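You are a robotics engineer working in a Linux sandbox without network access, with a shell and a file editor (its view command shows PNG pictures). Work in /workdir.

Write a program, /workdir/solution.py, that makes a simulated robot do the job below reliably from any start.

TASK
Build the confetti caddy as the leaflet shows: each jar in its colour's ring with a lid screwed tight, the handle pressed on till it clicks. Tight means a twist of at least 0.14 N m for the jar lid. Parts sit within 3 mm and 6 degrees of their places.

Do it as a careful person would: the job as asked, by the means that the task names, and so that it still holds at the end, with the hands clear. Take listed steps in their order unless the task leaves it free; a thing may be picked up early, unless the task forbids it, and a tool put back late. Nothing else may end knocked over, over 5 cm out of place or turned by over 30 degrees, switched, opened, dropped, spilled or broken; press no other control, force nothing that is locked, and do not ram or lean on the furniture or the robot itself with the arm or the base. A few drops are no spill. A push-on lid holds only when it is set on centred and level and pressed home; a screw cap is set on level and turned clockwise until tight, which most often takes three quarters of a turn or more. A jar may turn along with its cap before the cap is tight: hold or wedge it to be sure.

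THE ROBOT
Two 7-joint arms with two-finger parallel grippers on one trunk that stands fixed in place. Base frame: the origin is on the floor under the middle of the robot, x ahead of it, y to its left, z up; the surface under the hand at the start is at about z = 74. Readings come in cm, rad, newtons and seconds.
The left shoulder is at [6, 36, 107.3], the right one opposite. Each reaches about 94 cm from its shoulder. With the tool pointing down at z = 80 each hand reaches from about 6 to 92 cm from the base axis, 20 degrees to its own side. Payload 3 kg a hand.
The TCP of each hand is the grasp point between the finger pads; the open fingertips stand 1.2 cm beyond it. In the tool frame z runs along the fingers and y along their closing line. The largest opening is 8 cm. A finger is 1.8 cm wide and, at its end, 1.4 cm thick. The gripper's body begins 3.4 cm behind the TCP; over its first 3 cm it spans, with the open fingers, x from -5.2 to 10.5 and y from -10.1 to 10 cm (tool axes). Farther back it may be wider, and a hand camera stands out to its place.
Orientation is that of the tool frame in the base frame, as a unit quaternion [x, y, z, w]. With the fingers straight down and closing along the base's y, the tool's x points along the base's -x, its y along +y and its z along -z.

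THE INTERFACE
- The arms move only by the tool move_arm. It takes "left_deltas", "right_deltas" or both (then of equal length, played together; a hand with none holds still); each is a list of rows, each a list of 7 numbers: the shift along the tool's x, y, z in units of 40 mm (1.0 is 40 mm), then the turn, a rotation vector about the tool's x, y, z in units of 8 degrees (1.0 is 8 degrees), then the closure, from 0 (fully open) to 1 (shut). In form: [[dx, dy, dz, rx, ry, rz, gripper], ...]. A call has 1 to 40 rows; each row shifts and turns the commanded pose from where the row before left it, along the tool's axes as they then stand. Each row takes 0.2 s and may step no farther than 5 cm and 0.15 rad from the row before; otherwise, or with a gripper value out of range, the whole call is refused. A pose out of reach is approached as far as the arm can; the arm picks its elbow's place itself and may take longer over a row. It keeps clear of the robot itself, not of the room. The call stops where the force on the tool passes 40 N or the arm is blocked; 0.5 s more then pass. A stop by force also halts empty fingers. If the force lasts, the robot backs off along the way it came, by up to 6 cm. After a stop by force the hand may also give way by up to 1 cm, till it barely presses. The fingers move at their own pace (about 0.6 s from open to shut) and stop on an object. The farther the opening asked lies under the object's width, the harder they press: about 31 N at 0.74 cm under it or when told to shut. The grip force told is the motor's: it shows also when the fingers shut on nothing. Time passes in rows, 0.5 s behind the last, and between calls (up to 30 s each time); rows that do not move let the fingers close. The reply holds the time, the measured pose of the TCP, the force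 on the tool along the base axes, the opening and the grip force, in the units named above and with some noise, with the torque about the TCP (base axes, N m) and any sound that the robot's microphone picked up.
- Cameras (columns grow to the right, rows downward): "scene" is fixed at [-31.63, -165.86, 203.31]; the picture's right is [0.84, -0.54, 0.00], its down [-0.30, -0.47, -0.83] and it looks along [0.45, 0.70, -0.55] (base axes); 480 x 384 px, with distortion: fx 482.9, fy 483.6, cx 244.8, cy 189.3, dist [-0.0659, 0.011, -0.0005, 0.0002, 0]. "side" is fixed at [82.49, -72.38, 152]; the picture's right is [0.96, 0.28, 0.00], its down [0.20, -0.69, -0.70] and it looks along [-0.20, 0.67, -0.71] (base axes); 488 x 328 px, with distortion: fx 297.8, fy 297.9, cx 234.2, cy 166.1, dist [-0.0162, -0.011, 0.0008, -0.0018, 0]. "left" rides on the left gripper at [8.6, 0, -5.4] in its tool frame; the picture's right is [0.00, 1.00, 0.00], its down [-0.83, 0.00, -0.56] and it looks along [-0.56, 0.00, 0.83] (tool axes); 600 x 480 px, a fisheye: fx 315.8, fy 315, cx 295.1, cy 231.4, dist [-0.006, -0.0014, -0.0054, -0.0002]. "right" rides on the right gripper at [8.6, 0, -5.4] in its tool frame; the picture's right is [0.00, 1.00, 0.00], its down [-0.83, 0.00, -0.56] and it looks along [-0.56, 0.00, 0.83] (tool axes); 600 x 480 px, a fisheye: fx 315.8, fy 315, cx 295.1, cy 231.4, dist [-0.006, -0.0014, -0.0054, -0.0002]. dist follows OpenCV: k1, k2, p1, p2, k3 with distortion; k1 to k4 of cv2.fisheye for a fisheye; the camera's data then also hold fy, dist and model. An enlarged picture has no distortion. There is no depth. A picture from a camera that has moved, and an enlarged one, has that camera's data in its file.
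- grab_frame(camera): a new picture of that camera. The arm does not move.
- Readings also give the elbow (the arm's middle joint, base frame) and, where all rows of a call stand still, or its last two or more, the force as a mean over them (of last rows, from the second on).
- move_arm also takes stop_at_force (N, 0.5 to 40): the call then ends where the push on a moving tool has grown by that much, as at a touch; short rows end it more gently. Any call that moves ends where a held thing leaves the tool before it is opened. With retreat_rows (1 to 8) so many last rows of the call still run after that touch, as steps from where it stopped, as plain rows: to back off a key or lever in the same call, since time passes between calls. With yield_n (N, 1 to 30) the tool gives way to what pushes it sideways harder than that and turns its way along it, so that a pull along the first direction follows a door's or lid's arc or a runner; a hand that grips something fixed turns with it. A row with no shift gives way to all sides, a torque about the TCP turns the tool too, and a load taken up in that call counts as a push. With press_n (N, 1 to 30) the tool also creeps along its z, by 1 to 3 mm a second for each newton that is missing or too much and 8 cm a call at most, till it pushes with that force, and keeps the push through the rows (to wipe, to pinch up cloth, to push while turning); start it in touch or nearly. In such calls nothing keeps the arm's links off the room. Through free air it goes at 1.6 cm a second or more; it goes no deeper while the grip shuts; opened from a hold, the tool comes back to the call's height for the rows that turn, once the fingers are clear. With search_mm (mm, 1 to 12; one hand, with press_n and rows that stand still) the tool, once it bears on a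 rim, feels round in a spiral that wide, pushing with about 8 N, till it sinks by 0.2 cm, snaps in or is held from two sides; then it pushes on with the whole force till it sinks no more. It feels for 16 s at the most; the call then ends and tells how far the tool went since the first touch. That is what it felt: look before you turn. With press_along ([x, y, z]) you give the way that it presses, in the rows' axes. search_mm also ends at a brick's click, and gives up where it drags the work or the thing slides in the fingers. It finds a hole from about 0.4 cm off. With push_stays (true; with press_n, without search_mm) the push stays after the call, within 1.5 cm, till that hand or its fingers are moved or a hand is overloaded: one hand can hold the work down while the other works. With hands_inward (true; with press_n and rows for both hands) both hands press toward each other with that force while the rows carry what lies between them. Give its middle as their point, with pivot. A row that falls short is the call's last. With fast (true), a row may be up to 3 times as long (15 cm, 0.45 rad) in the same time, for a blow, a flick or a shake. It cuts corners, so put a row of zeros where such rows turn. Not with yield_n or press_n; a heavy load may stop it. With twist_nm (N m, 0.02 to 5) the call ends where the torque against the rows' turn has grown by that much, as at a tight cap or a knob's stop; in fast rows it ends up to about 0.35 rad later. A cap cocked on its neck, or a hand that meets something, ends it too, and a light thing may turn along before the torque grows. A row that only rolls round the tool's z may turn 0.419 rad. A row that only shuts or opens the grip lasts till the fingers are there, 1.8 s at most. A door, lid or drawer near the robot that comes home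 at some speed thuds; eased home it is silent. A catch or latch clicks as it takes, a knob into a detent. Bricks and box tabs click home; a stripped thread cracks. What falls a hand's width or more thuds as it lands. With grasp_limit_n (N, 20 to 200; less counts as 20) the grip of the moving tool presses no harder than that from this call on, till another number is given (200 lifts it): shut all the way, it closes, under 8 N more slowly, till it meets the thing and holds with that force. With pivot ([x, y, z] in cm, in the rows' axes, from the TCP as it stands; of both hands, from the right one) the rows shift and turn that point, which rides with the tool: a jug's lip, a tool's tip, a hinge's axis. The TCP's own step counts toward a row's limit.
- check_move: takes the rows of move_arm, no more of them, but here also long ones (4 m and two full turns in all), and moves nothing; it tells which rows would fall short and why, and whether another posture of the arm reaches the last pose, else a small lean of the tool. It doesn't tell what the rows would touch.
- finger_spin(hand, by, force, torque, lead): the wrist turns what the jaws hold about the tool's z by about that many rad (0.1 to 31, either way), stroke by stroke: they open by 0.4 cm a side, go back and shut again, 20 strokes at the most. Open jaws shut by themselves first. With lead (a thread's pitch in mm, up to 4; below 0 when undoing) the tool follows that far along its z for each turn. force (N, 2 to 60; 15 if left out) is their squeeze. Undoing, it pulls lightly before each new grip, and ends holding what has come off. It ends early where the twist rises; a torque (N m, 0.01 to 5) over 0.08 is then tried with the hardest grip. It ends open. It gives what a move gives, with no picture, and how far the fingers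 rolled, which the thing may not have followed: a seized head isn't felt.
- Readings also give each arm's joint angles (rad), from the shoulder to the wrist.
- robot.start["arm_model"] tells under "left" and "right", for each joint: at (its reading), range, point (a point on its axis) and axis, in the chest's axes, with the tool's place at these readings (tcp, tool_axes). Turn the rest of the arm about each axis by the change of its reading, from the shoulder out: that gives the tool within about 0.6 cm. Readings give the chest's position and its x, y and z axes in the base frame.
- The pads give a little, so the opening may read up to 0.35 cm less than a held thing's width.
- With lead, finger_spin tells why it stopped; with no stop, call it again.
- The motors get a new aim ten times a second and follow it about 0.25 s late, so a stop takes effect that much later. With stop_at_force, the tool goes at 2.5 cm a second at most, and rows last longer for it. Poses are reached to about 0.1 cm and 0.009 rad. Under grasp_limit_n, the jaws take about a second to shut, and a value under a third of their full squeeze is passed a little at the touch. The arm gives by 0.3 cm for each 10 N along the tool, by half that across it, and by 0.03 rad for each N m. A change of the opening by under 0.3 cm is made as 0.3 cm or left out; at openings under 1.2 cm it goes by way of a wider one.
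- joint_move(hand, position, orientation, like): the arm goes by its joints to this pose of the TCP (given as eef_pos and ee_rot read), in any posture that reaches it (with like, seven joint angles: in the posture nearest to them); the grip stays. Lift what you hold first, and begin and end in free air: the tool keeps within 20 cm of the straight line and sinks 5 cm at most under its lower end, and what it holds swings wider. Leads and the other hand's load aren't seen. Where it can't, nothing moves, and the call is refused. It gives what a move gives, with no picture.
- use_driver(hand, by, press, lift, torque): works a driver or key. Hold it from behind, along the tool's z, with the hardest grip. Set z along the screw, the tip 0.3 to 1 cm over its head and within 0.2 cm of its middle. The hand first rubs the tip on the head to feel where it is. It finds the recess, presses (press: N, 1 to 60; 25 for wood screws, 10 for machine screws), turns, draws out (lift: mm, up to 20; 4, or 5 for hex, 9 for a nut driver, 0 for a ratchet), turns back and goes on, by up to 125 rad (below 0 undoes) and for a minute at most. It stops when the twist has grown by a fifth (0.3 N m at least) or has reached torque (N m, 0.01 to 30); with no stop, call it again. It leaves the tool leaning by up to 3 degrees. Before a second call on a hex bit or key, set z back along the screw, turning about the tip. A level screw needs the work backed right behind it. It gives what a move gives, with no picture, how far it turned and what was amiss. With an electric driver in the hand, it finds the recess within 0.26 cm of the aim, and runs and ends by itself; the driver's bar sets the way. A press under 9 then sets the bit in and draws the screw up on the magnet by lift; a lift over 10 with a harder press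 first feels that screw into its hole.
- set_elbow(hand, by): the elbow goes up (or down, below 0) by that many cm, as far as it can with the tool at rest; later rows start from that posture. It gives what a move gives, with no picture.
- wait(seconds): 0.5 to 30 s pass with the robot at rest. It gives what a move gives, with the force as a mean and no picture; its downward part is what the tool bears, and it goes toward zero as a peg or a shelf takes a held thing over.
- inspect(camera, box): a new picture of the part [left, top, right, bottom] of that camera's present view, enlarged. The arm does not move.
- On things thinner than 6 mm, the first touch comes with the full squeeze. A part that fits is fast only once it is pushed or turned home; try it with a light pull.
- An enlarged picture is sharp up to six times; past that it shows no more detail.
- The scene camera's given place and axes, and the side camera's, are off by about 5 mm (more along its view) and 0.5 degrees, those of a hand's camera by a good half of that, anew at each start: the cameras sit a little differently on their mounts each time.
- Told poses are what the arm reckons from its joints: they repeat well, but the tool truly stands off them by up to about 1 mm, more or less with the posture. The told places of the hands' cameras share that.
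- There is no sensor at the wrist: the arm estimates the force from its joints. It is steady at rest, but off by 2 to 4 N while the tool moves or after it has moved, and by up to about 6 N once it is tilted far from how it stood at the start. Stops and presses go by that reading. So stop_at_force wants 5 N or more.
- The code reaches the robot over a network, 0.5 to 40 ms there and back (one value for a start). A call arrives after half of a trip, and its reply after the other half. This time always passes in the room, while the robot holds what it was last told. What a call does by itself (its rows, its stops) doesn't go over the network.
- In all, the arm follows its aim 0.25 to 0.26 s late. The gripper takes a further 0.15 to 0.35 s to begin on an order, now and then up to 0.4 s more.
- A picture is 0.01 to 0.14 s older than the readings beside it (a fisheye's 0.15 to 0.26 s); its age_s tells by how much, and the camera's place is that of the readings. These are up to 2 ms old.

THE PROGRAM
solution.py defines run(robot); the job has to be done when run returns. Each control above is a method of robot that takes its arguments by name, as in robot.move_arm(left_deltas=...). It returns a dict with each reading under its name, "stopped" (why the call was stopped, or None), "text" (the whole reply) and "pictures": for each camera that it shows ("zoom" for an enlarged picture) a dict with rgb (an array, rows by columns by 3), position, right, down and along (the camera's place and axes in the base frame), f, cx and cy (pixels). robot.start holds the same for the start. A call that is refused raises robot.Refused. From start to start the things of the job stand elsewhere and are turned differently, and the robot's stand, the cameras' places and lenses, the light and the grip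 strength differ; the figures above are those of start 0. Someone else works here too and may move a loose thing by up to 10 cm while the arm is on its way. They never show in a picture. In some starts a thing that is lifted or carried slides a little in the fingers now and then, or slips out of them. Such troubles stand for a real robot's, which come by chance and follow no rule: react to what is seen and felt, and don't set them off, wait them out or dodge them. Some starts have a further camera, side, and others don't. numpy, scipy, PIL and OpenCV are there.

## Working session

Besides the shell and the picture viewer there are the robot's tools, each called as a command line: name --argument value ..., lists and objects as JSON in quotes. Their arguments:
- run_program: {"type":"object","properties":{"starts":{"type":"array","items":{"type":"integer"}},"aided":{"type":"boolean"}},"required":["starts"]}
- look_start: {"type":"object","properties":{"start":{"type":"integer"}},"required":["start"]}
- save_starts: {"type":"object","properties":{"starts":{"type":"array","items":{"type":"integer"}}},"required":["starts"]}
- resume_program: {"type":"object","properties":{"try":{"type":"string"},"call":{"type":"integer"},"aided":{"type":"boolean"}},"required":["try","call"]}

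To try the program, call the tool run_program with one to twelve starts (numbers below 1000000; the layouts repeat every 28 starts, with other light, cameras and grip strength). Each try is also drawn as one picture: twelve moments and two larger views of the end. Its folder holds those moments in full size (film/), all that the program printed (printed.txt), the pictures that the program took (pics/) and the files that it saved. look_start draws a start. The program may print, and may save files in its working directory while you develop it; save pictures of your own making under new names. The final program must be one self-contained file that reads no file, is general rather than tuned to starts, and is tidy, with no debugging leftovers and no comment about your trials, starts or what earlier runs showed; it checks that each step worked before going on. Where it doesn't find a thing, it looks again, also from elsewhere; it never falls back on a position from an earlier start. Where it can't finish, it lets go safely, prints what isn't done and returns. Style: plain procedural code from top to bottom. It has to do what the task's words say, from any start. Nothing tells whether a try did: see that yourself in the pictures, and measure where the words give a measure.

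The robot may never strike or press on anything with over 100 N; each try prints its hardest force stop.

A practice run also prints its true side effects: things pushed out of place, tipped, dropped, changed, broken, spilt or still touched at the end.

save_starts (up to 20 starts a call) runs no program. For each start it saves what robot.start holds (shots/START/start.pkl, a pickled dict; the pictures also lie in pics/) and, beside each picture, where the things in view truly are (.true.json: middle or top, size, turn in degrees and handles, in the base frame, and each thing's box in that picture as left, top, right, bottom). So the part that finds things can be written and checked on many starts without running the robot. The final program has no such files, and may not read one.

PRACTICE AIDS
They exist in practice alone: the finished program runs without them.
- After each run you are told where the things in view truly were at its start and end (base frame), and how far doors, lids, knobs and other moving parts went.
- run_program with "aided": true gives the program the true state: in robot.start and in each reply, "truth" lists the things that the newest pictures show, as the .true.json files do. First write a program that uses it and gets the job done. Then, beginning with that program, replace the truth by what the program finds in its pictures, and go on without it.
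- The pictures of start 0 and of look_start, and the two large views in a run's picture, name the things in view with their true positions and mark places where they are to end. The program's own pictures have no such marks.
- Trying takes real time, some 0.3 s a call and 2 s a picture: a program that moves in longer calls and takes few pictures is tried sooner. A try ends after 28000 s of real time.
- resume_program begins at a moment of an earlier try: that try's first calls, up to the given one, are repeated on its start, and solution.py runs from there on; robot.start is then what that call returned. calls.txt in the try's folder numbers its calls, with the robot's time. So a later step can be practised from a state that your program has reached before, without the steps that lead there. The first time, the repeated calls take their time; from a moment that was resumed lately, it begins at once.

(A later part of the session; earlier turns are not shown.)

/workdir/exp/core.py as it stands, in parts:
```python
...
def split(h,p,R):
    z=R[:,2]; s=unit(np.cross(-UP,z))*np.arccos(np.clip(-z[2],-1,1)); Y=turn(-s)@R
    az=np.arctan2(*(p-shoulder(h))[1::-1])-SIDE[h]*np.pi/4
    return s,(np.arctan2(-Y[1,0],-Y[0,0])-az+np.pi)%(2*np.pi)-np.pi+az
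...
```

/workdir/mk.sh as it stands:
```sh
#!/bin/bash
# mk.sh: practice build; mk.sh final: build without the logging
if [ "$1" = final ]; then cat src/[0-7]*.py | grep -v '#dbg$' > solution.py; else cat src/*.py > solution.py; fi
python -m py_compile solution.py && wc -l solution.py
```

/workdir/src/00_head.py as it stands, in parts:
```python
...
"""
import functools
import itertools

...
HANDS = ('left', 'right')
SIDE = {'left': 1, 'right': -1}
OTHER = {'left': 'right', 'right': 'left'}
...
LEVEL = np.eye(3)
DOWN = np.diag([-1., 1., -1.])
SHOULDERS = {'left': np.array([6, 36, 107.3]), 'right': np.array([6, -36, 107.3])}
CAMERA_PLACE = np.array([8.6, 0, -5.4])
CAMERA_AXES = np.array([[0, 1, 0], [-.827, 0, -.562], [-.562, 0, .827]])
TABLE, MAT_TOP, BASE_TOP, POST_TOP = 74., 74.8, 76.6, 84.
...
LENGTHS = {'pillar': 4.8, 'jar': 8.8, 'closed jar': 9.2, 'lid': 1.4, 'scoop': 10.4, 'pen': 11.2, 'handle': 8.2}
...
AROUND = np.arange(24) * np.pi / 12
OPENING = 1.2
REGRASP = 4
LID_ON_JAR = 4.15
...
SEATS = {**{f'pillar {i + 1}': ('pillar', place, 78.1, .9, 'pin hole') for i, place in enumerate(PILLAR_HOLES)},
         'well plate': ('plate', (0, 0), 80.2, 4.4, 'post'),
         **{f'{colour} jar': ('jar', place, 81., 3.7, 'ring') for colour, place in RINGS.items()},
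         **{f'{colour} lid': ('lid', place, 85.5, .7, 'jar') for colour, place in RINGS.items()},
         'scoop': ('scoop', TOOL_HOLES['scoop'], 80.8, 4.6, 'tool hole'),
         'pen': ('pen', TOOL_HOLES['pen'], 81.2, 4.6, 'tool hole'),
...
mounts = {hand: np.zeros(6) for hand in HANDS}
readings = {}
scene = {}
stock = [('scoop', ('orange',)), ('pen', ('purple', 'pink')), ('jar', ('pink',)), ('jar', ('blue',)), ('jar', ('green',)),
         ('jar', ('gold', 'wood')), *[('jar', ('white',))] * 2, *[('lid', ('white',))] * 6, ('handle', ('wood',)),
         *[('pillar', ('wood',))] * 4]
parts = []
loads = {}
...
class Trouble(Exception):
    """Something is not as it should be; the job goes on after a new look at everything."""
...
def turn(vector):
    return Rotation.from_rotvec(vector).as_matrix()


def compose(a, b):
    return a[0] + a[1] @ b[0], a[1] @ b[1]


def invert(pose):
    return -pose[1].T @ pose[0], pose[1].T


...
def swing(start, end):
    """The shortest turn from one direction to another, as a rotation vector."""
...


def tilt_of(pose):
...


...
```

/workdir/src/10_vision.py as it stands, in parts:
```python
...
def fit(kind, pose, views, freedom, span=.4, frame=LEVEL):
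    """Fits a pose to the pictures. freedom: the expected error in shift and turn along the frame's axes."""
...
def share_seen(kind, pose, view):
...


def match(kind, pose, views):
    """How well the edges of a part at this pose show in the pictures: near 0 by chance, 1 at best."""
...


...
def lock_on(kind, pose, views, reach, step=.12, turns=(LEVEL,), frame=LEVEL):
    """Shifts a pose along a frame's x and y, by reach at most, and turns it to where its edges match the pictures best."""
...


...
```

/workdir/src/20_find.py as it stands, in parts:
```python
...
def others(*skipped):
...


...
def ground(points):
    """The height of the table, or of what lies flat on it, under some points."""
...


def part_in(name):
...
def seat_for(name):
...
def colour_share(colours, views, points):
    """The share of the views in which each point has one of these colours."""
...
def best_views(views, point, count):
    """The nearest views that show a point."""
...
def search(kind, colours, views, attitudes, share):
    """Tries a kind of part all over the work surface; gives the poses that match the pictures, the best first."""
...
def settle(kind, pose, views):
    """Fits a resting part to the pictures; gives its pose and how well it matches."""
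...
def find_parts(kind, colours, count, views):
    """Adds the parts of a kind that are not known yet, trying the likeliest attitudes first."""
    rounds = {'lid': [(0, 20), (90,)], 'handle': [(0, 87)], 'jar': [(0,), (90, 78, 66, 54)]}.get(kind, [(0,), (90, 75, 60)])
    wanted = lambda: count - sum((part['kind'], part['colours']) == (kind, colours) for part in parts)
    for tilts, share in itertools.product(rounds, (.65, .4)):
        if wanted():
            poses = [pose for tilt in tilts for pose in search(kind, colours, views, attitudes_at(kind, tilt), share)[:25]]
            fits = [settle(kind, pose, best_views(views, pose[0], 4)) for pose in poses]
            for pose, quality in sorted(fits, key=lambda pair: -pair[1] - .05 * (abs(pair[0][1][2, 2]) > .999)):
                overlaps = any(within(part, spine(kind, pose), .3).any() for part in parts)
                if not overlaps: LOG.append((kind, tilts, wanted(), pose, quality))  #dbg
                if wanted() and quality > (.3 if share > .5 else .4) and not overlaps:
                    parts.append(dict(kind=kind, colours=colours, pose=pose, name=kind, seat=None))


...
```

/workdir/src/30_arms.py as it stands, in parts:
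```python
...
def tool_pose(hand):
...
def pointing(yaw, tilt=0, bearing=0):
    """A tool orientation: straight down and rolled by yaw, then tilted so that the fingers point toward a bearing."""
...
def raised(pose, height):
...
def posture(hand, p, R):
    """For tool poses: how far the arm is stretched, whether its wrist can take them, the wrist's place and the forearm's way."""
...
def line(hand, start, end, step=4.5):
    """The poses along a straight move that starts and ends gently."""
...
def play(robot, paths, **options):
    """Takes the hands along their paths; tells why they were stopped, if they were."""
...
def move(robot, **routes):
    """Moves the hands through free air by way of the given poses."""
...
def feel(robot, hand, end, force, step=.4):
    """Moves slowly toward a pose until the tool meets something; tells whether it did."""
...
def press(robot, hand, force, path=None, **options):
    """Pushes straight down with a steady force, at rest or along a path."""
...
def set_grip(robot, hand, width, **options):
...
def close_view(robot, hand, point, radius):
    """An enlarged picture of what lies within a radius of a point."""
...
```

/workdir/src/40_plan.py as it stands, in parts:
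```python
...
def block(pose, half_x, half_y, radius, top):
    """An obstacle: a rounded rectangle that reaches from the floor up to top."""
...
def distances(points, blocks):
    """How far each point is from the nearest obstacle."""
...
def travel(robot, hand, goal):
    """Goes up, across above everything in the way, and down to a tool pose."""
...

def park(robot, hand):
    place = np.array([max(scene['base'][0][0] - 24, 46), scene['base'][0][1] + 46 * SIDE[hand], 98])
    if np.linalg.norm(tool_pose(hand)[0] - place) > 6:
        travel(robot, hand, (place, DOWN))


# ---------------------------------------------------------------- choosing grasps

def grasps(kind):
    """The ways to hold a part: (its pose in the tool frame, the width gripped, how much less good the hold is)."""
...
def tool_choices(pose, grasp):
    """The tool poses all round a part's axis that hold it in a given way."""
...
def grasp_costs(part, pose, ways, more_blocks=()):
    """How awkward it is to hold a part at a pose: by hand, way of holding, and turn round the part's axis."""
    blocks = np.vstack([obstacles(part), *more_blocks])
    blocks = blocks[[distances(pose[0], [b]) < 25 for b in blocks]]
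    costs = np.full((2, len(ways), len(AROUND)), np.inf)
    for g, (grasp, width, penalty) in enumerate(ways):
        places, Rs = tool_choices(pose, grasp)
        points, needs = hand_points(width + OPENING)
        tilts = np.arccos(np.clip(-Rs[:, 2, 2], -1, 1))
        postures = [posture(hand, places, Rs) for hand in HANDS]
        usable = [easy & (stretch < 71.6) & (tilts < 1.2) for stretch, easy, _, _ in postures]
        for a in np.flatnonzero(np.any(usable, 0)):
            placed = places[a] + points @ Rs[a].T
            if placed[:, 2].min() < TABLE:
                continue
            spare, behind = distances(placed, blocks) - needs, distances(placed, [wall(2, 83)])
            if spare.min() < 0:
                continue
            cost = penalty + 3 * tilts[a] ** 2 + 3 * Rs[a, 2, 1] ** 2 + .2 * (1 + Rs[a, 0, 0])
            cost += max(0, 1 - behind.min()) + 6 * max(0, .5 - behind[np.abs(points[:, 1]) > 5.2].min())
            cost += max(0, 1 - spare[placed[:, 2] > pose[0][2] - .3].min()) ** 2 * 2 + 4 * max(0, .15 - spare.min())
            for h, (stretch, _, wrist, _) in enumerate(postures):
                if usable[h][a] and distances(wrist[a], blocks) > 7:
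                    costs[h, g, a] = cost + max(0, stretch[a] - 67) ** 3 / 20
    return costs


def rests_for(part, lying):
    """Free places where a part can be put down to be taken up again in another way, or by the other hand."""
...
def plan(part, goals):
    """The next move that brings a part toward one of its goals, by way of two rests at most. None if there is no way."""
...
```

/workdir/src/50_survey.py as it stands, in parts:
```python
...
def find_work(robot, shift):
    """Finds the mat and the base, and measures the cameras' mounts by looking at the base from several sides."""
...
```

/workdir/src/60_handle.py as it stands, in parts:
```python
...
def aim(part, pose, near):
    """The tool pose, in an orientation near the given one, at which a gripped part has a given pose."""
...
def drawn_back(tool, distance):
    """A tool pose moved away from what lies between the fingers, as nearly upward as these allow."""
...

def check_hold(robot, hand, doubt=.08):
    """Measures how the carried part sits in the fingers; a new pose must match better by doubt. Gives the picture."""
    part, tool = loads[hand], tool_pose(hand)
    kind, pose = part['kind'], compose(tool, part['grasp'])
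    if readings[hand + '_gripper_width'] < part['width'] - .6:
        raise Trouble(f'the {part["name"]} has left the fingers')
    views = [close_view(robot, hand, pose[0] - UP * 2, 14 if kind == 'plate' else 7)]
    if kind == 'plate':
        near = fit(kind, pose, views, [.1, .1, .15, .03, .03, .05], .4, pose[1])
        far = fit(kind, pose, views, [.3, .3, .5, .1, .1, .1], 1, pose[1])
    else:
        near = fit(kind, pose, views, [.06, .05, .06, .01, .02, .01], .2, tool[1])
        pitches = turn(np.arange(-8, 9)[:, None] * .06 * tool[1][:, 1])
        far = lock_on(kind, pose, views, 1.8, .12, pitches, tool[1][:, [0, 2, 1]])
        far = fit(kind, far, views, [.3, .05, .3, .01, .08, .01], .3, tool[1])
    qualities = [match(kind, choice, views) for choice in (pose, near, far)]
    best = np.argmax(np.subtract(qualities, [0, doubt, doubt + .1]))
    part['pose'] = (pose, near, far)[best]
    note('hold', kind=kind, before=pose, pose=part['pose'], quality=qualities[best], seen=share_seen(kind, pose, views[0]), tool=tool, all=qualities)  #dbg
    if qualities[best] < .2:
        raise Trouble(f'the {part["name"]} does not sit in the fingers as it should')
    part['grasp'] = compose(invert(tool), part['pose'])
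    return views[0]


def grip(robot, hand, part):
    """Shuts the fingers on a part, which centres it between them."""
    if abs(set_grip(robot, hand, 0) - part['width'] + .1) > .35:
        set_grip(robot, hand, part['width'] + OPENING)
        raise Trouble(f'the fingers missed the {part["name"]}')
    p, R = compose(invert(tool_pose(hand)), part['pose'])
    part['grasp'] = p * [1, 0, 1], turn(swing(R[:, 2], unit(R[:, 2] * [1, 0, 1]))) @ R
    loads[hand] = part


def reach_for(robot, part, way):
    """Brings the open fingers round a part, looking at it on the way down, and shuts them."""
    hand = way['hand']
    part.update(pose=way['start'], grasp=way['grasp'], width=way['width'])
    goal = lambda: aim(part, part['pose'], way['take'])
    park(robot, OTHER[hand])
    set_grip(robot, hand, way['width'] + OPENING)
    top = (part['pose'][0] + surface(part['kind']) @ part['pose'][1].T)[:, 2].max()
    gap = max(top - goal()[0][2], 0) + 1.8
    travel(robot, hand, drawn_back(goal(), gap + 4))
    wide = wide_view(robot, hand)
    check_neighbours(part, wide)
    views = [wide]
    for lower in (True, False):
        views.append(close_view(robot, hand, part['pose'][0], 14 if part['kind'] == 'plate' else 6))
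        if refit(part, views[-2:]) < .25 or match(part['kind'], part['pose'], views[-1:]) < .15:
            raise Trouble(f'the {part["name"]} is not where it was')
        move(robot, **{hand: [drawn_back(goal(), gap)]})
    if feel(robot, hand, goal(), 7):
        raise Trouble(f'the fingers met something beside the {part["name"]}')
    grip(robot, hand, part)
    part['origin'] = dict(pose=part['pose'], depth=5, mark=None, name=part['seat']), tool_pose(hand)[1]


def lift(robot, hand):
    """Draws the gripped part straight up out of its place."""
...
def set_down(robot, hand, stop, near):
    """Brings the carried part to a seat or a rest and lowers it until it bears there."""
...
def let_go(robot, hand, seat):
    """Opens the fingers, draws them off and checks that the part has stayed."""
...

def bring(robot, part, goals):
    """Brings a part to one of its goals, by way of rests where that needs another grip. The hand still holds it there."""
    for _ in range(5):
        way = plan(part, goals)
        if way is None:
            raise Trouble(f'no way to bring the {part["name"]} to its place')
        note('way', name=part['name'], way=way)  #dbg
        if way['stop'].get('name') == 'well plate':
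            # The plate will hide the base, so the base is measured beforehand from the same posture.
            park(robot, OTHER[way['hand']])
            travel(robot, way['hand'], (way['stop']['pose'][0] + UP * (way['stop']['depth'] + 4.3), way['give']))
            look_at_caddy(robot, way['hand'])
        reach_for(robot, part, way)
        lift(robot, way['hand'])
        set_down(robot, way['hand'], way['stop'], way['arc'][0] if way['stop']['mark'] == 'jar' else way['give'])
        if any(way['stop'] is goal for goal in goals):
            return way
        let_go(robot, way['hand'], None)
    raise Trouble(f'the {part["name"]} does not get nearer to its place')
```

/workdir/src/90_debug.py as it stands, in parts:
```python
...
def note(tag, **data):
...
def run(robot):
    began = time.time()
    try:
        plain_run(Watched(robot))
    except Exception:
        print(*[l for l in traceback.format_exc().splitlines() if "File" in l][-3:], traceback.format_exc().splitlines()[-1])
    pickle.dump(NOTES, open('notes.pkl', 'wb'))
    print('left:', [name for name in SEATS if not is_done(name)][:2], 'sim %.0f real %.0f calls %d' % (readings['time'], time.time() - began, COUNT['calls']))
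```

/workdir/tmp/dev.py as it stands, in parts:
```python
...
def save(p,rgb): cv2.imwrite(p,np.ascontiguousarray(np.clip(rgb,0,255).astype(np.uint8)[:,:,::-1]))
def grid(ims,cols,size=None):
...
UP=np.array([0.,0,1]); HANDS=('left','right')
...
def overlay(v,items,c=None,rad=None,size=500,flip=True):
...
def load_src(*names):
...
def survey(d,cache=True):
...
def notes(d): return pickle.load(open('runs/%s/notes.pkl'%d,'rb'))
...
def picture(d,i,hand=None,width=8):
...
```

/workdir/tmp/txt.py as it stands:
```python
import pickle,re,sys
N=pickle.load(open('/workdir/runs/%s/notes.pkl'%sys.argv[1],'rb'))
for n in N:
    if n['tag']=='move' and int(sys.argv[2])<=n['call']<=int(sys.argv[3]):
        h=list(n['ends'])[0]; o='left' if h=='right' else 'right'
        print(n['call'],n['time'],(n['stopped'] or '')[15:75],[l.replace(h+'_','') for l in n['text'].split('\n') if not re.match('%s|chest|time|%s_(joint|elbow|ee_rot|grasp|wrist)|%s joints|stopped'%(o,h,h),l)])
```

```bash
cd /workdir && python tmp/notes.py 025_start0 50 70 | cut -c1-150;  python tmp/notes.py 025_start7 0 282 touch,search | cut -c1-50 | paste - - -; python tmp/notes.py 025_start7 276 400 | grep -v neighb | cut -c1-330; python tmp/txt.py 025_start7 304 307; python tmp/show.py 025_start0 500 $(python tmp/notes.py 025_start0 0 200 hold | tail -1 | sed 's/.*pic\([0-9]*\).*/\1/')
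```

```text
51 77s neighbour scoop q0.83
51 77s neighbour pillar q0.67
51 77s neighbour pillar q0.39
51 77s neighbour pillar q0.40
52 77s refit pillar d[-0.18 -0.06  0.01] 0.0° q0.80 seen1.00 pic30 err[-0.11 -0.09 -0.03]
54 79s refit pillar d[-0.02 -0.   -0.  ] 0.0° q0.84 seen1.00 pic31 err[-0.13 -0.09 -0.04]
59 87s hold pillar d[-0.26 -0.08 -1.92] 20.8° q0.19 seen0.66 pic32 err[-0.35 -0.28 -1.09] [-0.01  0.01  0.19]
59 87s trouble text=the pillar does not sit in the fingers as it should
66 98s touch pillar 1 left 0.06	85 126s touch pillar 2 left -0.01	104 155s touch pillar 3 left 0.85
107 165s search pillar 3 left -0.08	126 192s touch pillar 4 left 0.68	128 195s search pillar 4 left -0.04
148 227s touch well plate left 0.07	169 263s touch pink jar left -0.06	188 291s touch blue jar left -0.01
207 320s touch green jar left 0.01	227 357s touch white jar left -0.04	247 392s touch gold jar left -0.06
266 421s touch silver jar left -0.03		
276 437s refit lid d[0.   0.   0.04] 0.0° q0.88 seen1.00 pic108
281 446s hold lid d[0.02 0.01 0.05] 0.4° q0.63 seen0.73 pic109 [0.51 0.63 0.55]
283 450s hold lid d[0. 0. 0.] 0.0° q0.45 seen0.72 pic110 [0.45 0.51 0.46]
284 450s caddy plate d[ 0.04 -0.07 -0.03] 0.0° q0.84 seen0.35 pic111 err[ 0.07  0.05 -0.68]
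284 450s mark jar d[-0.09  0.01  0.  ] 0.0° q0.64 seen0.96 pic111 err[0.01 0.05 0.12]
286 454s move {'left': [0.0, -0.07, 0.61]} {'stop_at_force': 7} stopped in row 12 (left hand): the force on the tool changed by as much as was asked; the 
286 454s touch pink lid left 0.01
287 461s stroke stroke=4.4 drop=0.15
289 465s hold closed jar d[-0.01  0.03 -0.  ] 0.2° q0.68 seen0.90 pic112 err[0.07 0.06 0.33] [0.65 0.68 0.55]
292 474s hold closed jar d[0. 0. 0.] 0.0° q0.60 seen0.90 pic113 err[-0.01  0.02  0.27] [0.6  0.61 0.61]
295 481s helper closed jar d[-0.01  0.03 -0.17] 1.3° q0.61 seen1.00 pic114 err[-0.02  0.05  0.1 ]
301 506s spin text=time: 506.6
left_eef_pos: [54.93, 2.84, 99.86]
left_ee_rot: [0.954, 0.301, -0.006, -0.001]
left_ft_force: [-0.1, 1.6, 0.4]
left_mean force: [0.05, 1.54, 0.35]
left_wrist_torque: [-0.32, 0.24, -0.04]
left_gripper_width: 5.08
left_grasp_force: 0.0
left_joint angles: [0.264, 0.22, 0.346, 1.991, -0.08, 
307 519s trouble text=the right arm did not get to its aim
304 514.8  ['eef_pos: [54.77, 2.85, 99.89]', 'ft_force: [1.6, 1.2, 0.1]', 'mean force: [1.42, 1.58, 0.2]', 'gripper_width: 3.28']
305 515.9  ['eef_pos: [54.74, 2.63, 92.9]', 'ft_force: [0.8, 1.6, -1.4]', 'mean force: [0.7, 1.52, -1.52]', 'gripper_width: 7.0']
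306 518.9  ['eef_pos: [54.73, 2.5, 92.32]', 'ft_force: [1.0, 1.3, -0.1]', 'gripper_width: 7.0', 'right hand out of reach, approached as far as the arm can: row 12 (row 12: joint 1, 7 at its end (1 is at the shoulder); short by 0.2 cm and 0.087 rad)']
307 519.8  ['eef_pos: [54.85, 2.4, 92.3]', 'ft_force: [2.4, 0.1, -0.2]', 'gripper_width: 7.0', 'right hand out of reach, approached as far as the arm can: row 2 (row 2: the arm would meet the other arm; short by 0.2 cm and 0.105 rad)']
```

View /workdir/tmp/m.png

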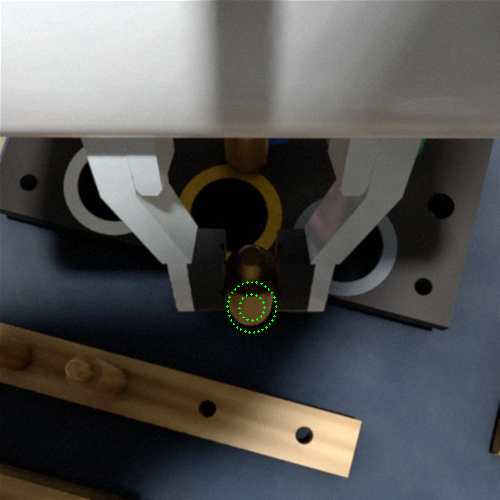

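```bash
cd /workdir && cat > tmp/t24.py <<'EOF'
exec(open('tmp/dev.py').read()); load_src('00','10','20'); import re
N=notes('025_start7')
for n in N:
    if n['tag']=='move' and n['call']>288 and 'right' in n['ends']:
        print(n['call'],n['tools']['right'][0],re.search(r'right_joint angles: (.*)',n['text']).group(1),re.search(r'right_elbow: (.*)',n['text']).group(1))
    if n['tag']=='spin': print([l for l in n['text'].split('\n') if not re.match('right|chest|left_',l)])
N=notes('025_start0'); mounts.update([n for n in N if n['tag']=='survey'][0]['mounts'])
n=[n for n in N if n['tag']=='hold'][-1]; v=picture('025_start0',n['picture'],'left',1.5); p,R=n['before']
print(p,[c for k,c in n['truth'] if 'pillar' in k])
for dz in np.arange(0,-1.5,-.15): print('%.2f %.2f'%(dz,match('pillar',(p+UP*dz,R),[v])),end=' | ')
v2=dict(v,rgb=np.clip(v['rgb']*2.5,0,255)*np.where(np.isfinite(v['smooth']),1,.5))
save('tmp/m.png',grid([overlay(v2,it,p-UP*.8,2.5,450) for it in ([],[('pillar',(p-UP*.85,R))])],2))
EOF
python tmp/t24.py
```

```text
293 [ 46.   -40.44  98.13] [0.244, -0.326, -0.363, 2.653, -0.162, 0.803, 0.012] [4.0, -39.49, 139.72]
294 [51.93 -4.76 94.26] [2.395, -0.503, -1.998, 2.429, 2.1, 0.759, -2.997] [24.5, -42.92, 133.31]
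296 [53.56 -0.19 93.42] [2.566, -0.618, -2.068, 2.297, 2.168, 0.677, -3.074] [28.0, -41.6, 130.8]
297 [54.7   2.65 92.9 ] [2.676, -0.67, -2.121, 2.208, 2.204, 0.644, -3.103] [29.7, -40.11, 129.39]
298 [54.68  2.65 92.9 ] [2.676, -0.67, -2.121, 2.208, 2.204, 0.646, -3.105] [29.71, -40.01, 129.38]
['time: 506.6', 'fingers rolled: 3.211', 'strokes: 3', 'stopped: the twist at the wrist rose to the torque asked for']
305 [54.74  2.63 92.9 ] [2.676, -0.67, -2.119, 2.206, 2.197, 0.642, -3.1] [29.71, -40.09, 129.41]
306 [54.73  2.5  92.32] [2.859, -0.534, -2.211, 2.126, 2.567, 0.339, -3.637] [27.4, -35.29, 132.01]
307 [54.85  2.4  92.3 ] [2.85, -0.548, -2.192, 2.108, 2.494, 0.288, -3.616] [27.61, -35.49, 131.81]
[69.916 27.096 83.134] [[65.9, 38.8, 77.5], [65.9, 33.6, 77.5], [70.0, 27.3, 82.3], [55.7, 28.5, 77.2]]
0.00 -0.01 | -0.15 0.03 | -0.30 0.13 | -0.45 0.09 | -0.60 0.24 | -0.75 0.53 | -0.90 0.70 | -1.05 0.74 | -1.20 0.72 | -1.35 0.53 | 
```

View /workdir/tmp/m.png

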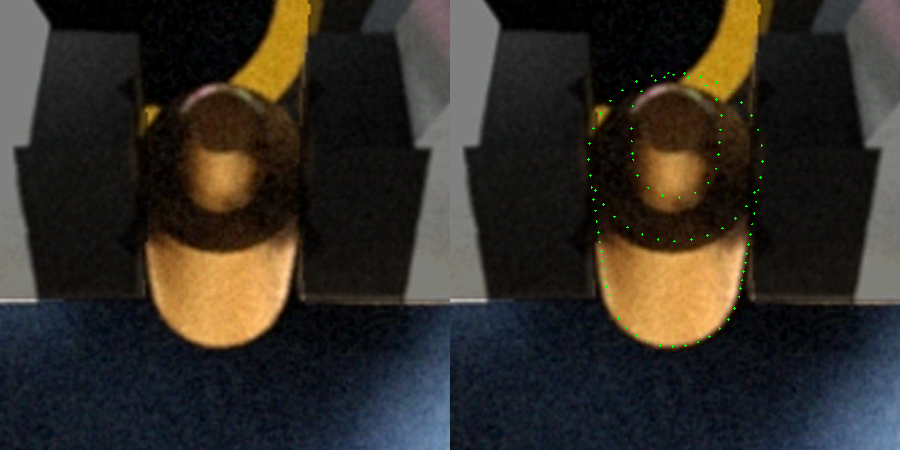

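```bash
cd /workdir && python - <<'EOF'
s=open('src/40_plan.py').read()
old=s[s.index("def park("):s.index("# ---------------------------------------------------------------- choosing grasps")]
new='''def park(robot, hand):
    if np.linalg.norm(tool_pose(hand)[0] - PARKED[hand][0]) > 3:
        travel(robot, hand, PARKED[hand])


'''
s=s.replace(old,new)
s=s.replace("""usable = [easy & (stretch < 71.6) & (tilts < 1.2) for stretch, easy, _, _ in postures]""","""usable = [easy & (stretch < 71.6) & (tilts < 1.2) & (places[:, 1] * SIDE[hand] > -27)
                  for hand, (stretch, easy, _, _) in zip(HANDS, postures)]""")
open('src/40_plan.py','w').write(s)
s=open('src/00_head.py').read()
s=s.replace("CAMERA_PLACE =","PARKED = {hand: (np.array([60., 54 * SIDE[hand], 99]), DOWN) for hand in HANDS}\nCAMERA_PLACE =",1)
open('src/00_head.py','w').write(s)

s=open('src/20_find.py').read()
s=s.replace("""            fits = [settle(kind, pose, best_views(views, pose[0], 4)) for pose in poses]
""","""            poses += [pose for pose in seats if colour_share(colours, views, raised(pose, LENGTHS[kind] * .3)[0]) > share]
            fits = [settle(kind, pose, [dict(view, floor=ground(pose[0])) for view in best_views(views, pose[0], 4)]) for pose in poses]
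""")
s=s.replace("""    for tilts, share in itertools""","""    seats = [seat_for(name)['pose'] for name in SEATS if SEATS[name][0] in kind and not part_in(name)]
    for tilts, share in itertools""")
s=s.replace("""'jar': [(0,), (90, 78, 66, 54)]}.get(kind, [(0,), (90, 75, 60)])""","""'pillar': [(0,), (90, 75, 60)]}.get(kind, [(0,), (90, 78, 66, 54)])""")
open('src/20_find.py','w').write(s)

s=open('src/60_handle.py').read()
old=s[s.index("def check_hold("):s.index("def grip(")]
new='''def locate_held(part, tool, views, doubt):
    """Measures where a part that may have slid in the fingers is; a new pose must match better by doubt."""
    kind, pose = part['kind'], compose(tool, part['grasp'])
    if kind == 'plate':
        choices = [fit(kind, pose, views, size * np.array([.1, .1, .15, .03, .03, .05]), size * .3, pose[1]) for size in (1, 2, 4)]
    else:
        choices = [fit(kind, pose, views, [.06, .05, .06, .01, .02, .01], .2, tool[1])]
        for pitches in [0], np.arange(-8, 9) * .06:
            slid = lock_on(kind, pose, views, 2, .07, turn(np.outer(pitches, tool[1][:, 1])), tool[1][:, [0, 2, 1]])
            choices.append(fit(kind, slid, views, [.2, .05, .2, .01, .05, .01], .2, tool[1]))
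    qualities = [match(kind, choice, views) for choice in (pose, *choices)]
    best = np.argmax(np.subtract(qualities, [0, doubt, doubt + .1, doubt + .17]))
    part['pose'] = (pose, *choices)[best]
    note('hold', kind=kind, before=pose, pose=part['pose'], quality=qualities[best], seen=share_seen(kind, pose, views[0]), tool=tool, all=qualities)  #dbg
    if qualities[best] < .2:
        raise Trouble(f'the {part["name"]} does not sit in the fingers as it should')
    part['grasp'] = compose(invert(tool), part['pose'])


def holds(hand, part):
    return abs(readings[hand + '_gripper_width'] - part['width'] + .1) < .45


def check_hold(robot, hand, doubt=.08):
    """Makes sure that the hand still carries its part and measures how that sits; gives the picture taken."""
    part, tool = loads[hand], tool_pose(hand)
    if not holds(hand, part):
        raise Trouble(f'the {part["name"]} has slipped in the fingers')
    view = close_view(robot, hand, compose(tool, part['grasp'])[0] - UP * 2, 14 if part['kind'] == 'plate' else 7)
    locate_held(part, tool, [view], doubt)
    return view


'''
s=s.replace(old,new)
s=s.replace("""    if abs(set_grip(robot, hand, 0) - part['width'] + .1) > .35:
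""","""    set_grip(robot, hand, 0)
    if not holds(hand, part):
""")
s=s.replace("""    part['origin'] = dict(pose=part['pose'], depth=5, mark=None, name=part['seat']), tool_pose(hand)[1]
""","""    part['origin'] = seat_for(part['seat']) if part['seat'] else dict(pose=part['pose'], depth=2.5, mark=None)
""")
s=s.replace('''def bring(robot, part, goals):
    """Brings a part to one of its goals, by way of rests where that needs another grip. The hand still holds it there."""
    for _ in range(5):
        way = plan(part, goals)
        if way is None:
            raise Trouble(f'no way to bring the {part["name"]} to its place')
''','''def bring(robot, part, goals, way):
    """Brings a part to one of its goals, by way of rests where that needs another grip. The hand still holds it there."""
    for _ in range(5):
        if way is None:
            break
''')
s=s.replace("""        let_go(robot, way['hand'], None)
    raise Trouble(f'the {part["name"]} does not get nearer to its place')
""","""        let_go(robot, way['hand'], None)
        way = plan(part, goals)
    raise Trouble(f'no way to bring the {part["name"]} to its place')


def put_away(robot, hand):
    \"\"\"Puts a carried part back where it came from, or else on a free place that suits the grip.\"\"\"
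    part = loads[hand]
    move(robot, **{hand: [raised(tool_pose(hand), 5)]})
    for stop in part['origin'], *rests_for(part, False), *rests_for(part, True):
        costs = grasp_costs(part, stop['pose'], [(part['grasp'], part['width'], 0)])[HANDS.index(hand), 0]
        if np.isfinite(costs.min()):
            set_down(robot, hand, stop, tool_choices(stop['pose'], part['grasp'])[1][costs.argmin()])
            return let_go(robot, hand, stop.get('name'))


def withdraw(robot, hand):
    \"\"\"Opens the fingers, takes them up and away, and brings the arm into its usual posture.\"\"\"
    set_grip(robot, hand, min(readings[hand + '_gripper_width'] + OPENING, 8))
    p, R = tool = tool_pose(hand)
    clear = (p - 8 * R[:, 2], R) if R[2, 2] > -.3 else drawn_back(tool, 5)
    play(robot, {hand: line(hand, tool, clear) + line(hand, clear, raised(clear, max(100 - clear[0][2], 0)))})
    angles = readings[hand + '_joint angles']
    if abs(angles[0]) > 1.8 or abs(angles[2]) > 1.8:
        place = PARKED[hand][0] + 8 * UP
        usual = [.3 * SIDE[hand], .1, 0, 2, 0, 1, .3 * SIDE[hand]]
        readings.update(robot.joint_move(hand=hand, position=place.tolist(), orientation=[0, 1, 0, 0], like=usual))


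def free_hands(robot):
    \"\"\"Leaves both hands empty and clear of the work, whatever they were doing.\"\"\"
    for hand in sorted(HANDS, key=lambda hand: hand in loads):
        if hand in loads and readings[hand + '_gripper_width'] > .5:
            with contextlib.suppress(Trouble):
                park(robot, OTHER[hand])
                put_away(robot, hand)
        if loads.pop(hand, None) and readings[hand + '_gripper_width'] > .5:
            feel(robot, hand, raised(tool_pose(hand), TABLE + 1 - tool_pose(hand)[0][2]), 7)
        withdraw(robot, hand)
""")
open('src/60_handle.py','w').write(s)
s=open('src/00_head.py').read()
s=s.replace("import functools\n","import contextlib\nimport functools\n")
open('src/00_head.py','w').write(s)
EOF
cat > src/70_job.py <<'EOF'


# ---------------------------------------------------------------- lids

def screw_in_place(robot, hand, jar, arc, angle):
    """Turns a lid clockwise on its jar, stroke by stroke, under a light push."""
    while angle > 0:
        start, stroke = tool_pose(hand), min(angle, max(len(arc) - 1, 1) * AROUND[1])
        axis = compose(start, jar['grasp'])[0]
        turning = lambda pose, by: [(axis + turn(UP * a) @ (pose[0] - axis), turn(UP * a) @ pose[1])
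                                    for a in np.linspace(0, by, int(abs(by) / .14) + 2)]
        if press(robot, hand, 6, turning(start, -stroke)) or not holds(hand, jar):
            raise Trouble(f'the lid of the {jar["name"]} does not turn')
        angle -= stroke
        note('stroke', stroke=stroke, drop=start[0][2] - tool_pose(hand)[0][2])  #dbg
        if angle > 0:
            set_grip(robot, hand, jar['width'] + OPENING)
            play(robot, {hand: turning(raised(turning(start, -stroke)[-1], -.055 * stroke), min(stroke, angle))})
            set_grip(robot, hand, 0)


def hand_over(robot, jar, giver, taker, width):
    """Shuts one hand on a jar that the other holds, and opens the other."""
    held = dict(jar)
    jar['width'] = width
    try:
        grip(robot, taker, jar)
    except Trouble:
        jar.update(held)
        raise
    del loads[giver]
    set_grip(robot, giver, held['width'] + 2.2)


def tighten(robot, hand, jar):
    """Holds a lifted jar by its body with the other hand and turns its lid until the twist is high enough."""
    helper, (x, y, _) = OTHER[hand], scene['base'][0]
    travel(robot, hand, aim(jar, (np.array([max(x - 14, 52), y / 2 + 4 * SIDE[hand], 95]), LEVEL), DOWN))
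    check_hold(robot, hand)
    R = pointing(-1.2 * SIDE[helper], 1.4, -1.2 * SIDE[helper])
    beside = lambda gap: (jar['pose'][0] - 2.2 * jar['pose'][1][:, 2] - (gap + .25) * R[:, 2], R)
    set_grip(robot, helper, 6)
    travel(robot, helper, beside(8))
    carry = dict(jar), tool_pose(hand)[1]
    locate_held(jar, tool_pose(hand), [close_view(robot, helper, jar['pose'][0], 7)], 0)
    move(robot, **{helper: [beside(3)]})
    if feel(robot, helper, beside(0), 8):
        raise Trouble(f'the {helper} hand met the {jar["name"]} too early')
    hand_over(robot, jar, hand, helper, 3.8)
    p, axes = jar['pose']
    move(robot, **{hand: [(p + 4.95 * axes[:, 2], turn(swing(UP, axes[:, 2])) @ DOWN)]})
    readings.update(robot.finger_spin(hand=hand, by=9, force=20, torque=.22, lead=3.5))
    note('spin', text=readings['text'][-130:], stopped=readings['stopped'])  #dbg
    jar['tight'] = 'rose to the torque' in readings['text']
    set_grip(robot, hand, 5.6)
    check_hold(robot, helper)
    move(robot, **{hand: [aim(carry[0], jar['pose'], carry[1])]})
    hand_over(robot, jar, helper, hand, 3.4)
    move(robot, **{helper: [beside(8)]})
    park(robot, helper)


def close_jar(robot, name, part, way):
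    """Starts a lid on a seated jar, takes the jar out to tighten the lid, and puts it back into its ring."""
    jar, ring = part_in(name.replace('lid', 'jar')), seat_for(name.replace('lid', 'jar'))
    if part is jar:
        reach_for(robot, jar, dict(way, take=way['arc'][0]))
    else:
        way = bring(robot, part, [way['goal']], way)
        parts[:] = others(part)
        stock.remove(('lid', part['colours']))
        stock[stock.index(('jar', jar['colours']))] = 'closed jar', jar['colours']
        jar.update(kind='closed jar', width=part['width'], grasp=compose(part['grasp'], (-UP * LID_ON_JAR, LEVEL)), origin=ring)
        loads[way['hand']] = jar
    hand = way['hand']
    screw_in_place(robot, hand, jar, way['arc'], 4.4)
    lift(robot, hand)
    tighten(robot, hand, jar)
    set_down(robot, hand, ring, way['give'])
    let_go(robot, hand, ring['name'])
    if not jar['tight']:
        raise Trouble(f'the {name} did not get tight')


# ---------------------------------------------------------------- the job

def clear_round_base(robot):
    """Moves aside the lids and the handle where the built caddy would keep the hands from them."""
    caddy = [block(scene['base'], 6.25, 12.5, .2, 80.2), block(scene['base'], 3.4, 6.2, 2.2, 86), block(scene['base'], 0, 10.6, 1, 87)]
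    for part in parts:
        if part['kind'] in ('lid', 'handle') and not part['seat'] and distances(part['pose'][0], caddy) < 12:
            ways = grasps(part['kind'])
            cost = lambda pose: grasp_costs(part, pose, ways, caddy).min()
            if cost(part['pose']) > 8:
                rests = [rest for lying in (False, True) for rest in rests_for(part, lying) if cost(rest['pose']) < 3]
                way = plan(part, rests)
                if way:
                    let_go(robot, bring(robot, part, rests, way)['hand'], None)


def press_handle(robot, hand):
    feel(robot, hand, raised(tool_pose(hand), -2.5), 30, .15)
    note('press', text=readings['text'])  #dbg


def steps_left():
    tight = [part['seat'].replace('jar', 'lid') for part in parts if part['seat'] and part.get('tight')]
    return [name for name in SEATS if not part_in(name) and name not in tight]


def parts_for(name):
    """The parts that could go to a seat: upright ones before others, near ones before far ones."""
    kind, jar = SEATS[name][0], part_in(name.replace('lid', 'jar'))
    if kind == 'lid' and jar['kind'] == 'closed jar':
        return [jar]
    loose = [part for part in parts if part['name'] in (name, kind) and part['name'] != 'jar' and not part['seat']]
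    return sorted(loose, key=lambda part: (tilt_of(part['pose']) > .1, np.linalg.norm(part['pose'][0] - seat_for(name)['pose'][0])))


def next_step():
    """The next step of the leaflet; among steps of one kind, an easy one goes before an awkward one."""
    left, options = steps_left(), []
    for name in [name for name in left if SEATS[name][0] == SEATS[left[0]][0]]:
        for part in parts_for(name)[:3]:
            seat = seat_for(part['seat'] or name)
            way = plan(part, [seat])
            if way:
                options.append((name, part, dict(way, goal=seat)))
                if way['cost'] < 2 * REGRASP:
                    return options[-1]
    if not options:
        raise Trouble(f'no part for the {left[0]} is in sight and in reach')
    return min(options, key=lambda option: option[2]['cost'])


def build(robot):
    while steps_left():
        name, part, way = next_step()
        if SEATS[name][0] == 'lid':
            close_jar(robot, name, part, way)
        else:
            hand = bring(robot, part, [way['goal']], way)['hand']
            if name == 'handle':
                press_handle(robot, hand)
            let_go(robot, hand, name)
        note('done', name=name)  #dbg


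def run(robot):
    readings.update(robot.start)
    idle = 0
    while idle < 4:
        left = len(steps_left())
        try:
            if 'wood' not in scene:
                find_work(robot, (0, 6, -6, 3)[idle])
            survey(robot)
            clear_round_base(robot)
            build(robot)
            break
        except (Trouble, robot.Refused) as trouble:
            print(trouble)
            note('trouble', text=str(trouble))  #dbg
            with contextlib.suppress(robot.Refused):
                free_hands(robot)
        idle = 0 if len(steps_left()) < left else idle + 1
    for hand in HANDS:
        with contextlib.suppress(Trouble, robot.Refused, KeyError):
            park(robot, hand)
EOF
sed -i "s/\[name for name in SEATS if not is_done(name)\]\[:2\]/steps_left()[:2]/" src/90_debug.py; ./mk.sh
```

```text
1478 solution.py
```

run_program --starts '[7,0,13]' --aided true

```text
start 7: the program ran to its end; ended at 57 s after 48 calls; force stops 0; side effects: none; picture: runs/026_start7/film.png
truly, at the start (base frame, cm): wooden pillar middle [60.9, 43.8, 77.5], turned -90.0 degrees; wooden pillar middle [60.9, 38.6, 77.5], turned -90.0 degrees; wooden pillar middle [60.9, 33.4, 77.5], turned -90.0 degrees; wooden pillar middle [81.0, 19.1, 77.2], turned 134.0 degrees; well plate middle [74.4, 35.0, 77.4], turned -90.0 degrees; white confetti jar middle [61.3, -11.9, 79.2], turned 105.0 degrees; gold confetti jar middle [73.5, -13.1, 79.2], turned -119.0 degrees; silver confetti jar middle [77.1, -32.8, 79.2], turned 180.0 degrees; pink confetti jar middle [70.4, -34.9, 79.2], turned 136.0 degrees; blue confetti jar middle [81.3, -10.7, 79.2], turned -39.0 degrees; green confetti jar middle [66.4, -25.0, 79.2], turned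 101.0 degrees; confetti scoop middle [53.6, 37.5, 80.0], turned -90.0 degrees; picker pen middle [53.6, 43.5, 80.4], turned -90.0 degrees; jar lid middle [47.2, -13.3, 74.7], turned -87.0 degrees; jar lid middle [54.5, -26.7, 75.5], turned -153.0 degrees; jar lid middle [53.6, -31.9, 75.5], turned 90.0 degrees
truly, at the end (base frame, cm): wooden pillar middle [60.9, 43.8, 77.5], turned -90.0 degrees; wooden pillar middle [60.9, 38.6, 77.5], turned -90.0 degrees; wooden pillar middle [60.9, 33.4, 77.5], turned -90.0 degrees; wooden pillar middle [81.0, 19.1, 77.2], turned 134.0 degrees; well plate middle [74.4, 35.0, 77.4], turned -90.0 degrees; white confetti jar middle [61.3, -11.9, 79.2], turned 105.0 degrees; gold confetti jar middle [73.5, -13.1, 79.2], turned -119.0 degrees; silver confetti jar middle [77.1, -32.8, 79.2], turned 180.0 degrees; pink confetti jar middle [70.4, -34.9, 79.2], turned 136.0 degrees; blue confetti jar middle [81.3, -10.7, 79.2], turned -39.0 degrees; green confetti jar middle [66.4, -25.0, 79.2], turned 101.0 degrees; confetti scoop middle [53.6, 37.5, 80.0], turned -90.0 degrees; picker pen middle [53.6, 43.5, 80.4], turned -90.0 degrees; jar lid middle [47.2, -13.3, 74.7], turned -87.0 degrees; jar lid middle [54.5, -26.7, 75.5], turned -153.0 degrees; jar lid middle [53.6, -31.9, 75.5], turned 90.0 degrees
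  File "solution.py", line 552, in find_parts   File "solution.py", line 474, in colour_share   File "solution.py", line 199, in sample TypeError: reshape() takes exactly 1 argument (0 given)
left: ['pillar 1', 'pillar 2'] sim 57 real 69 calls 48

start 0: the program ran to its end; ended at 55 s after 47 calls; force stops 0; side effects: none; picture: runs/026_start0/film.png
truly, at the start (base frame, cm): wooden pillar middle [65.9, 38.8, 77.5], turned -90.0 degrees; wooden pillar middle [65.9, 33.6, 77.5], turned -90.0 degrees; wooden pillar middle [70.0, 27.2, 77.2], turned -11.0 degrees; wooden pillar middle [55.7, 28.5, 77.2], turned -165.0 degrees; well plate middle [79.4, 30.0, 77.4], turned -90.0 degrees; white confetti jar middle [85.3, -27.4, 79.2], turned 1.0 degrees; gold confetti jar middle [64.4, -23.0, 79.2], turned 134.0 degrees; silver confetti jar middle [81.9, -34.4, 79.2], turned 155.0 degrees; pink confetti jar middle [74.0, -40.2, 79.2], turned 82.0 degrees; blue confetti jar middle [73.7, -22.8, 79.2], turned -34.0 degrees; green confetti jar middle [74.0, -31.9, 79.2], turned -22.0 degrees; confetti scoop middle [58.6, 32.5, 80.0], turned -90.0 degrees; picker pen middle [58.6, 38.5, 80.4], turned -90.0 degrees; jar lid middle [52.0, -22.9, 74.7], turned -107.0 degrees; jar lid middle [60.4, -29.8, 75.5], turned -172.0 degrees; jar lid middle [58.6, -36.9, 75.5], turned 90.0 degrees
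truly, at the end (base frame, cm): wooden pillar middle [65.9, 38.8, 77.5], turned -90.0 degrees; wooden pillar middle [65.9, 33.6, 77.5], turned -90.0 degrees; wooden pillar middle [70.0, 27.2, 77.2], turned -11.0 degrees; wooden pillar middle [55.7, 28.5, 77.2], turned -165.0 degrees; well plate middle [79.4, 30.0, 77.4], turned -90.0 degrees; white confetti jar middle [85.3, -27.4, 79.2], turned 1.0 degrees; gold confetti jar middle [64.4, -23.0, 79.2], turned 134.0 degrees; silver confetti jar middle [81.9, -34.4, 79.2], turned 155.0 degrees; pink confetti jar middle [74.0, -40.2, 79.2], turned 82.0 degrees; blue confetti jar middle [73.7, -22.8, 79.2], turned -34.0 degrees; green confetti jar middle [74.0, -31.9, 79.2], turned -22.0 degrees; confetti scoop middle [58.6, 32.5, 80.0], turned -90.0 degrees; picker pen middle [58.6, 38.5, 80.4], turned -90.0 degrees; jar lid middle [52.0, -22.9, 74.7], turned -107.0 degrees; jar lid middle [60.4, -29.8, 75.5], turned -172.0 degrees; jar lid middle [58.6, -36.9, 75.5], turned 90.0 degrees
  File "solution.py", line 552, in find_parts   File "solution.py", line 474, in colour_share   File "solution.py", line 199, in sample TypeError: reshape() takes exactly 1 argument (0 given)
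left: ['pillar 1', 'pillar 2'] sim 55 real 64 calls 47

start 13: the program ran to its end; ended at 57 s after 47 calls; force stops 0; side effects: none; picture: runs/026_start13/film.png
truly, at the start (base frame, cm): wooden pillar middle [55.9, 48.8, 77.5], turned -90.0 degrees; wooden pillar middle [55.9, 43.6, 77.5], turned -90.0 degrees; wooden pillar middle [55.9, 38.4, 77.5], turned -90.0 degrees; wooden pillar middle [46.6, 18.7, 77.2], turned -58.0 degrees; well plate middle [69.4, 40.0, 77.4], turned -90.0 degrees; white confetti jar middle [53.9, -12.8, 79.2], turned 132.0 degrees; gold confetti jar middle [74.3, -12.1, 79.2], turned -114.0 degrees; silver confetti jar middle [72.6, -26.9, 79.2], turned 0.0 degrees; pink confetti jar middle [64.4, -26.9, 79.2], turned 0.0 degrees; blue confetti jar middle [75.8, -5.1, 79.2], turned 131.0 degrees; green confetti jar middle [67.1, -18.7, 79.2], turned 2.0 degrees; confetti scoop middle [48.6, 42.5, 80.0], turned -90.0 degrees; picker pen middle [48.6, 48.5, 80.4], turned -90.0 degrees; jar lid middle [46.9, -8.3, 75.5], turned 170.0 degrees; jar lid middle [48.6, -18.7, 75.5], turned 90.0 degrees; jar lid middle [61.3, -19.8, 75.5], turned 22.0 degrees
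truly, at the end (base frame, cm): wooden pillar middle [55.9, 48.8, 77.5], turned -90.0 degrees; wooden pillar middle [55.9, 43.6, 77.5], turned -90.0 degrees; wooden pillar middle [55.9, 38.4, 77.5], turned -90.0 degrees; wooden pillar middle [46.6, 18.7, 77.2], turned -58.0 degrees; well plate middle [69.4, 40.0, 77.4], turned -90.0 degrees; white confetti jar middle [53.9, -12.8, 79.2], turned 132.0 degrees; gold confetti jar middle [74.3, -12.1, 79.2], turned -114.0 degrees; silver confetti jar middle [72.6, -26.9, 79.2], turned 0.0 degrees; pink confetti jar middle [64.4, -26.9, 79.2], turned 0.0 degrees; blue confetti jar middle [75.8, -5.1, 79.2], turned 131.0 degrees; green confetti jar middle [67.1, -18.7, 79.2], turned 2.0 degrees; confetti scoop middle [48.6, 42.5, 80.0], turned -90.0 degrees; picker pen middle [48.6, 48.5, 80.4], turned -90.0 degrees; jar lid middle [46.9, -8.3, 75.5], turned 170.0 degrees; jar lid middle [48.6, -18.7, 75.5], turned 90.0 degrees; jar lid middle [61.3, -19.8, 75.5], turned 22.0 degrees
  File "solution.py", line 552, in find_parts   File "solution.py", line 474, in colour_share   File "solution.py", line 199, in sample TypeError: reshape() takes exactly 1 argument (0 given)
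left: ['pillar 1', 'pillar 2'] sim 57 real 65 calls 47
```

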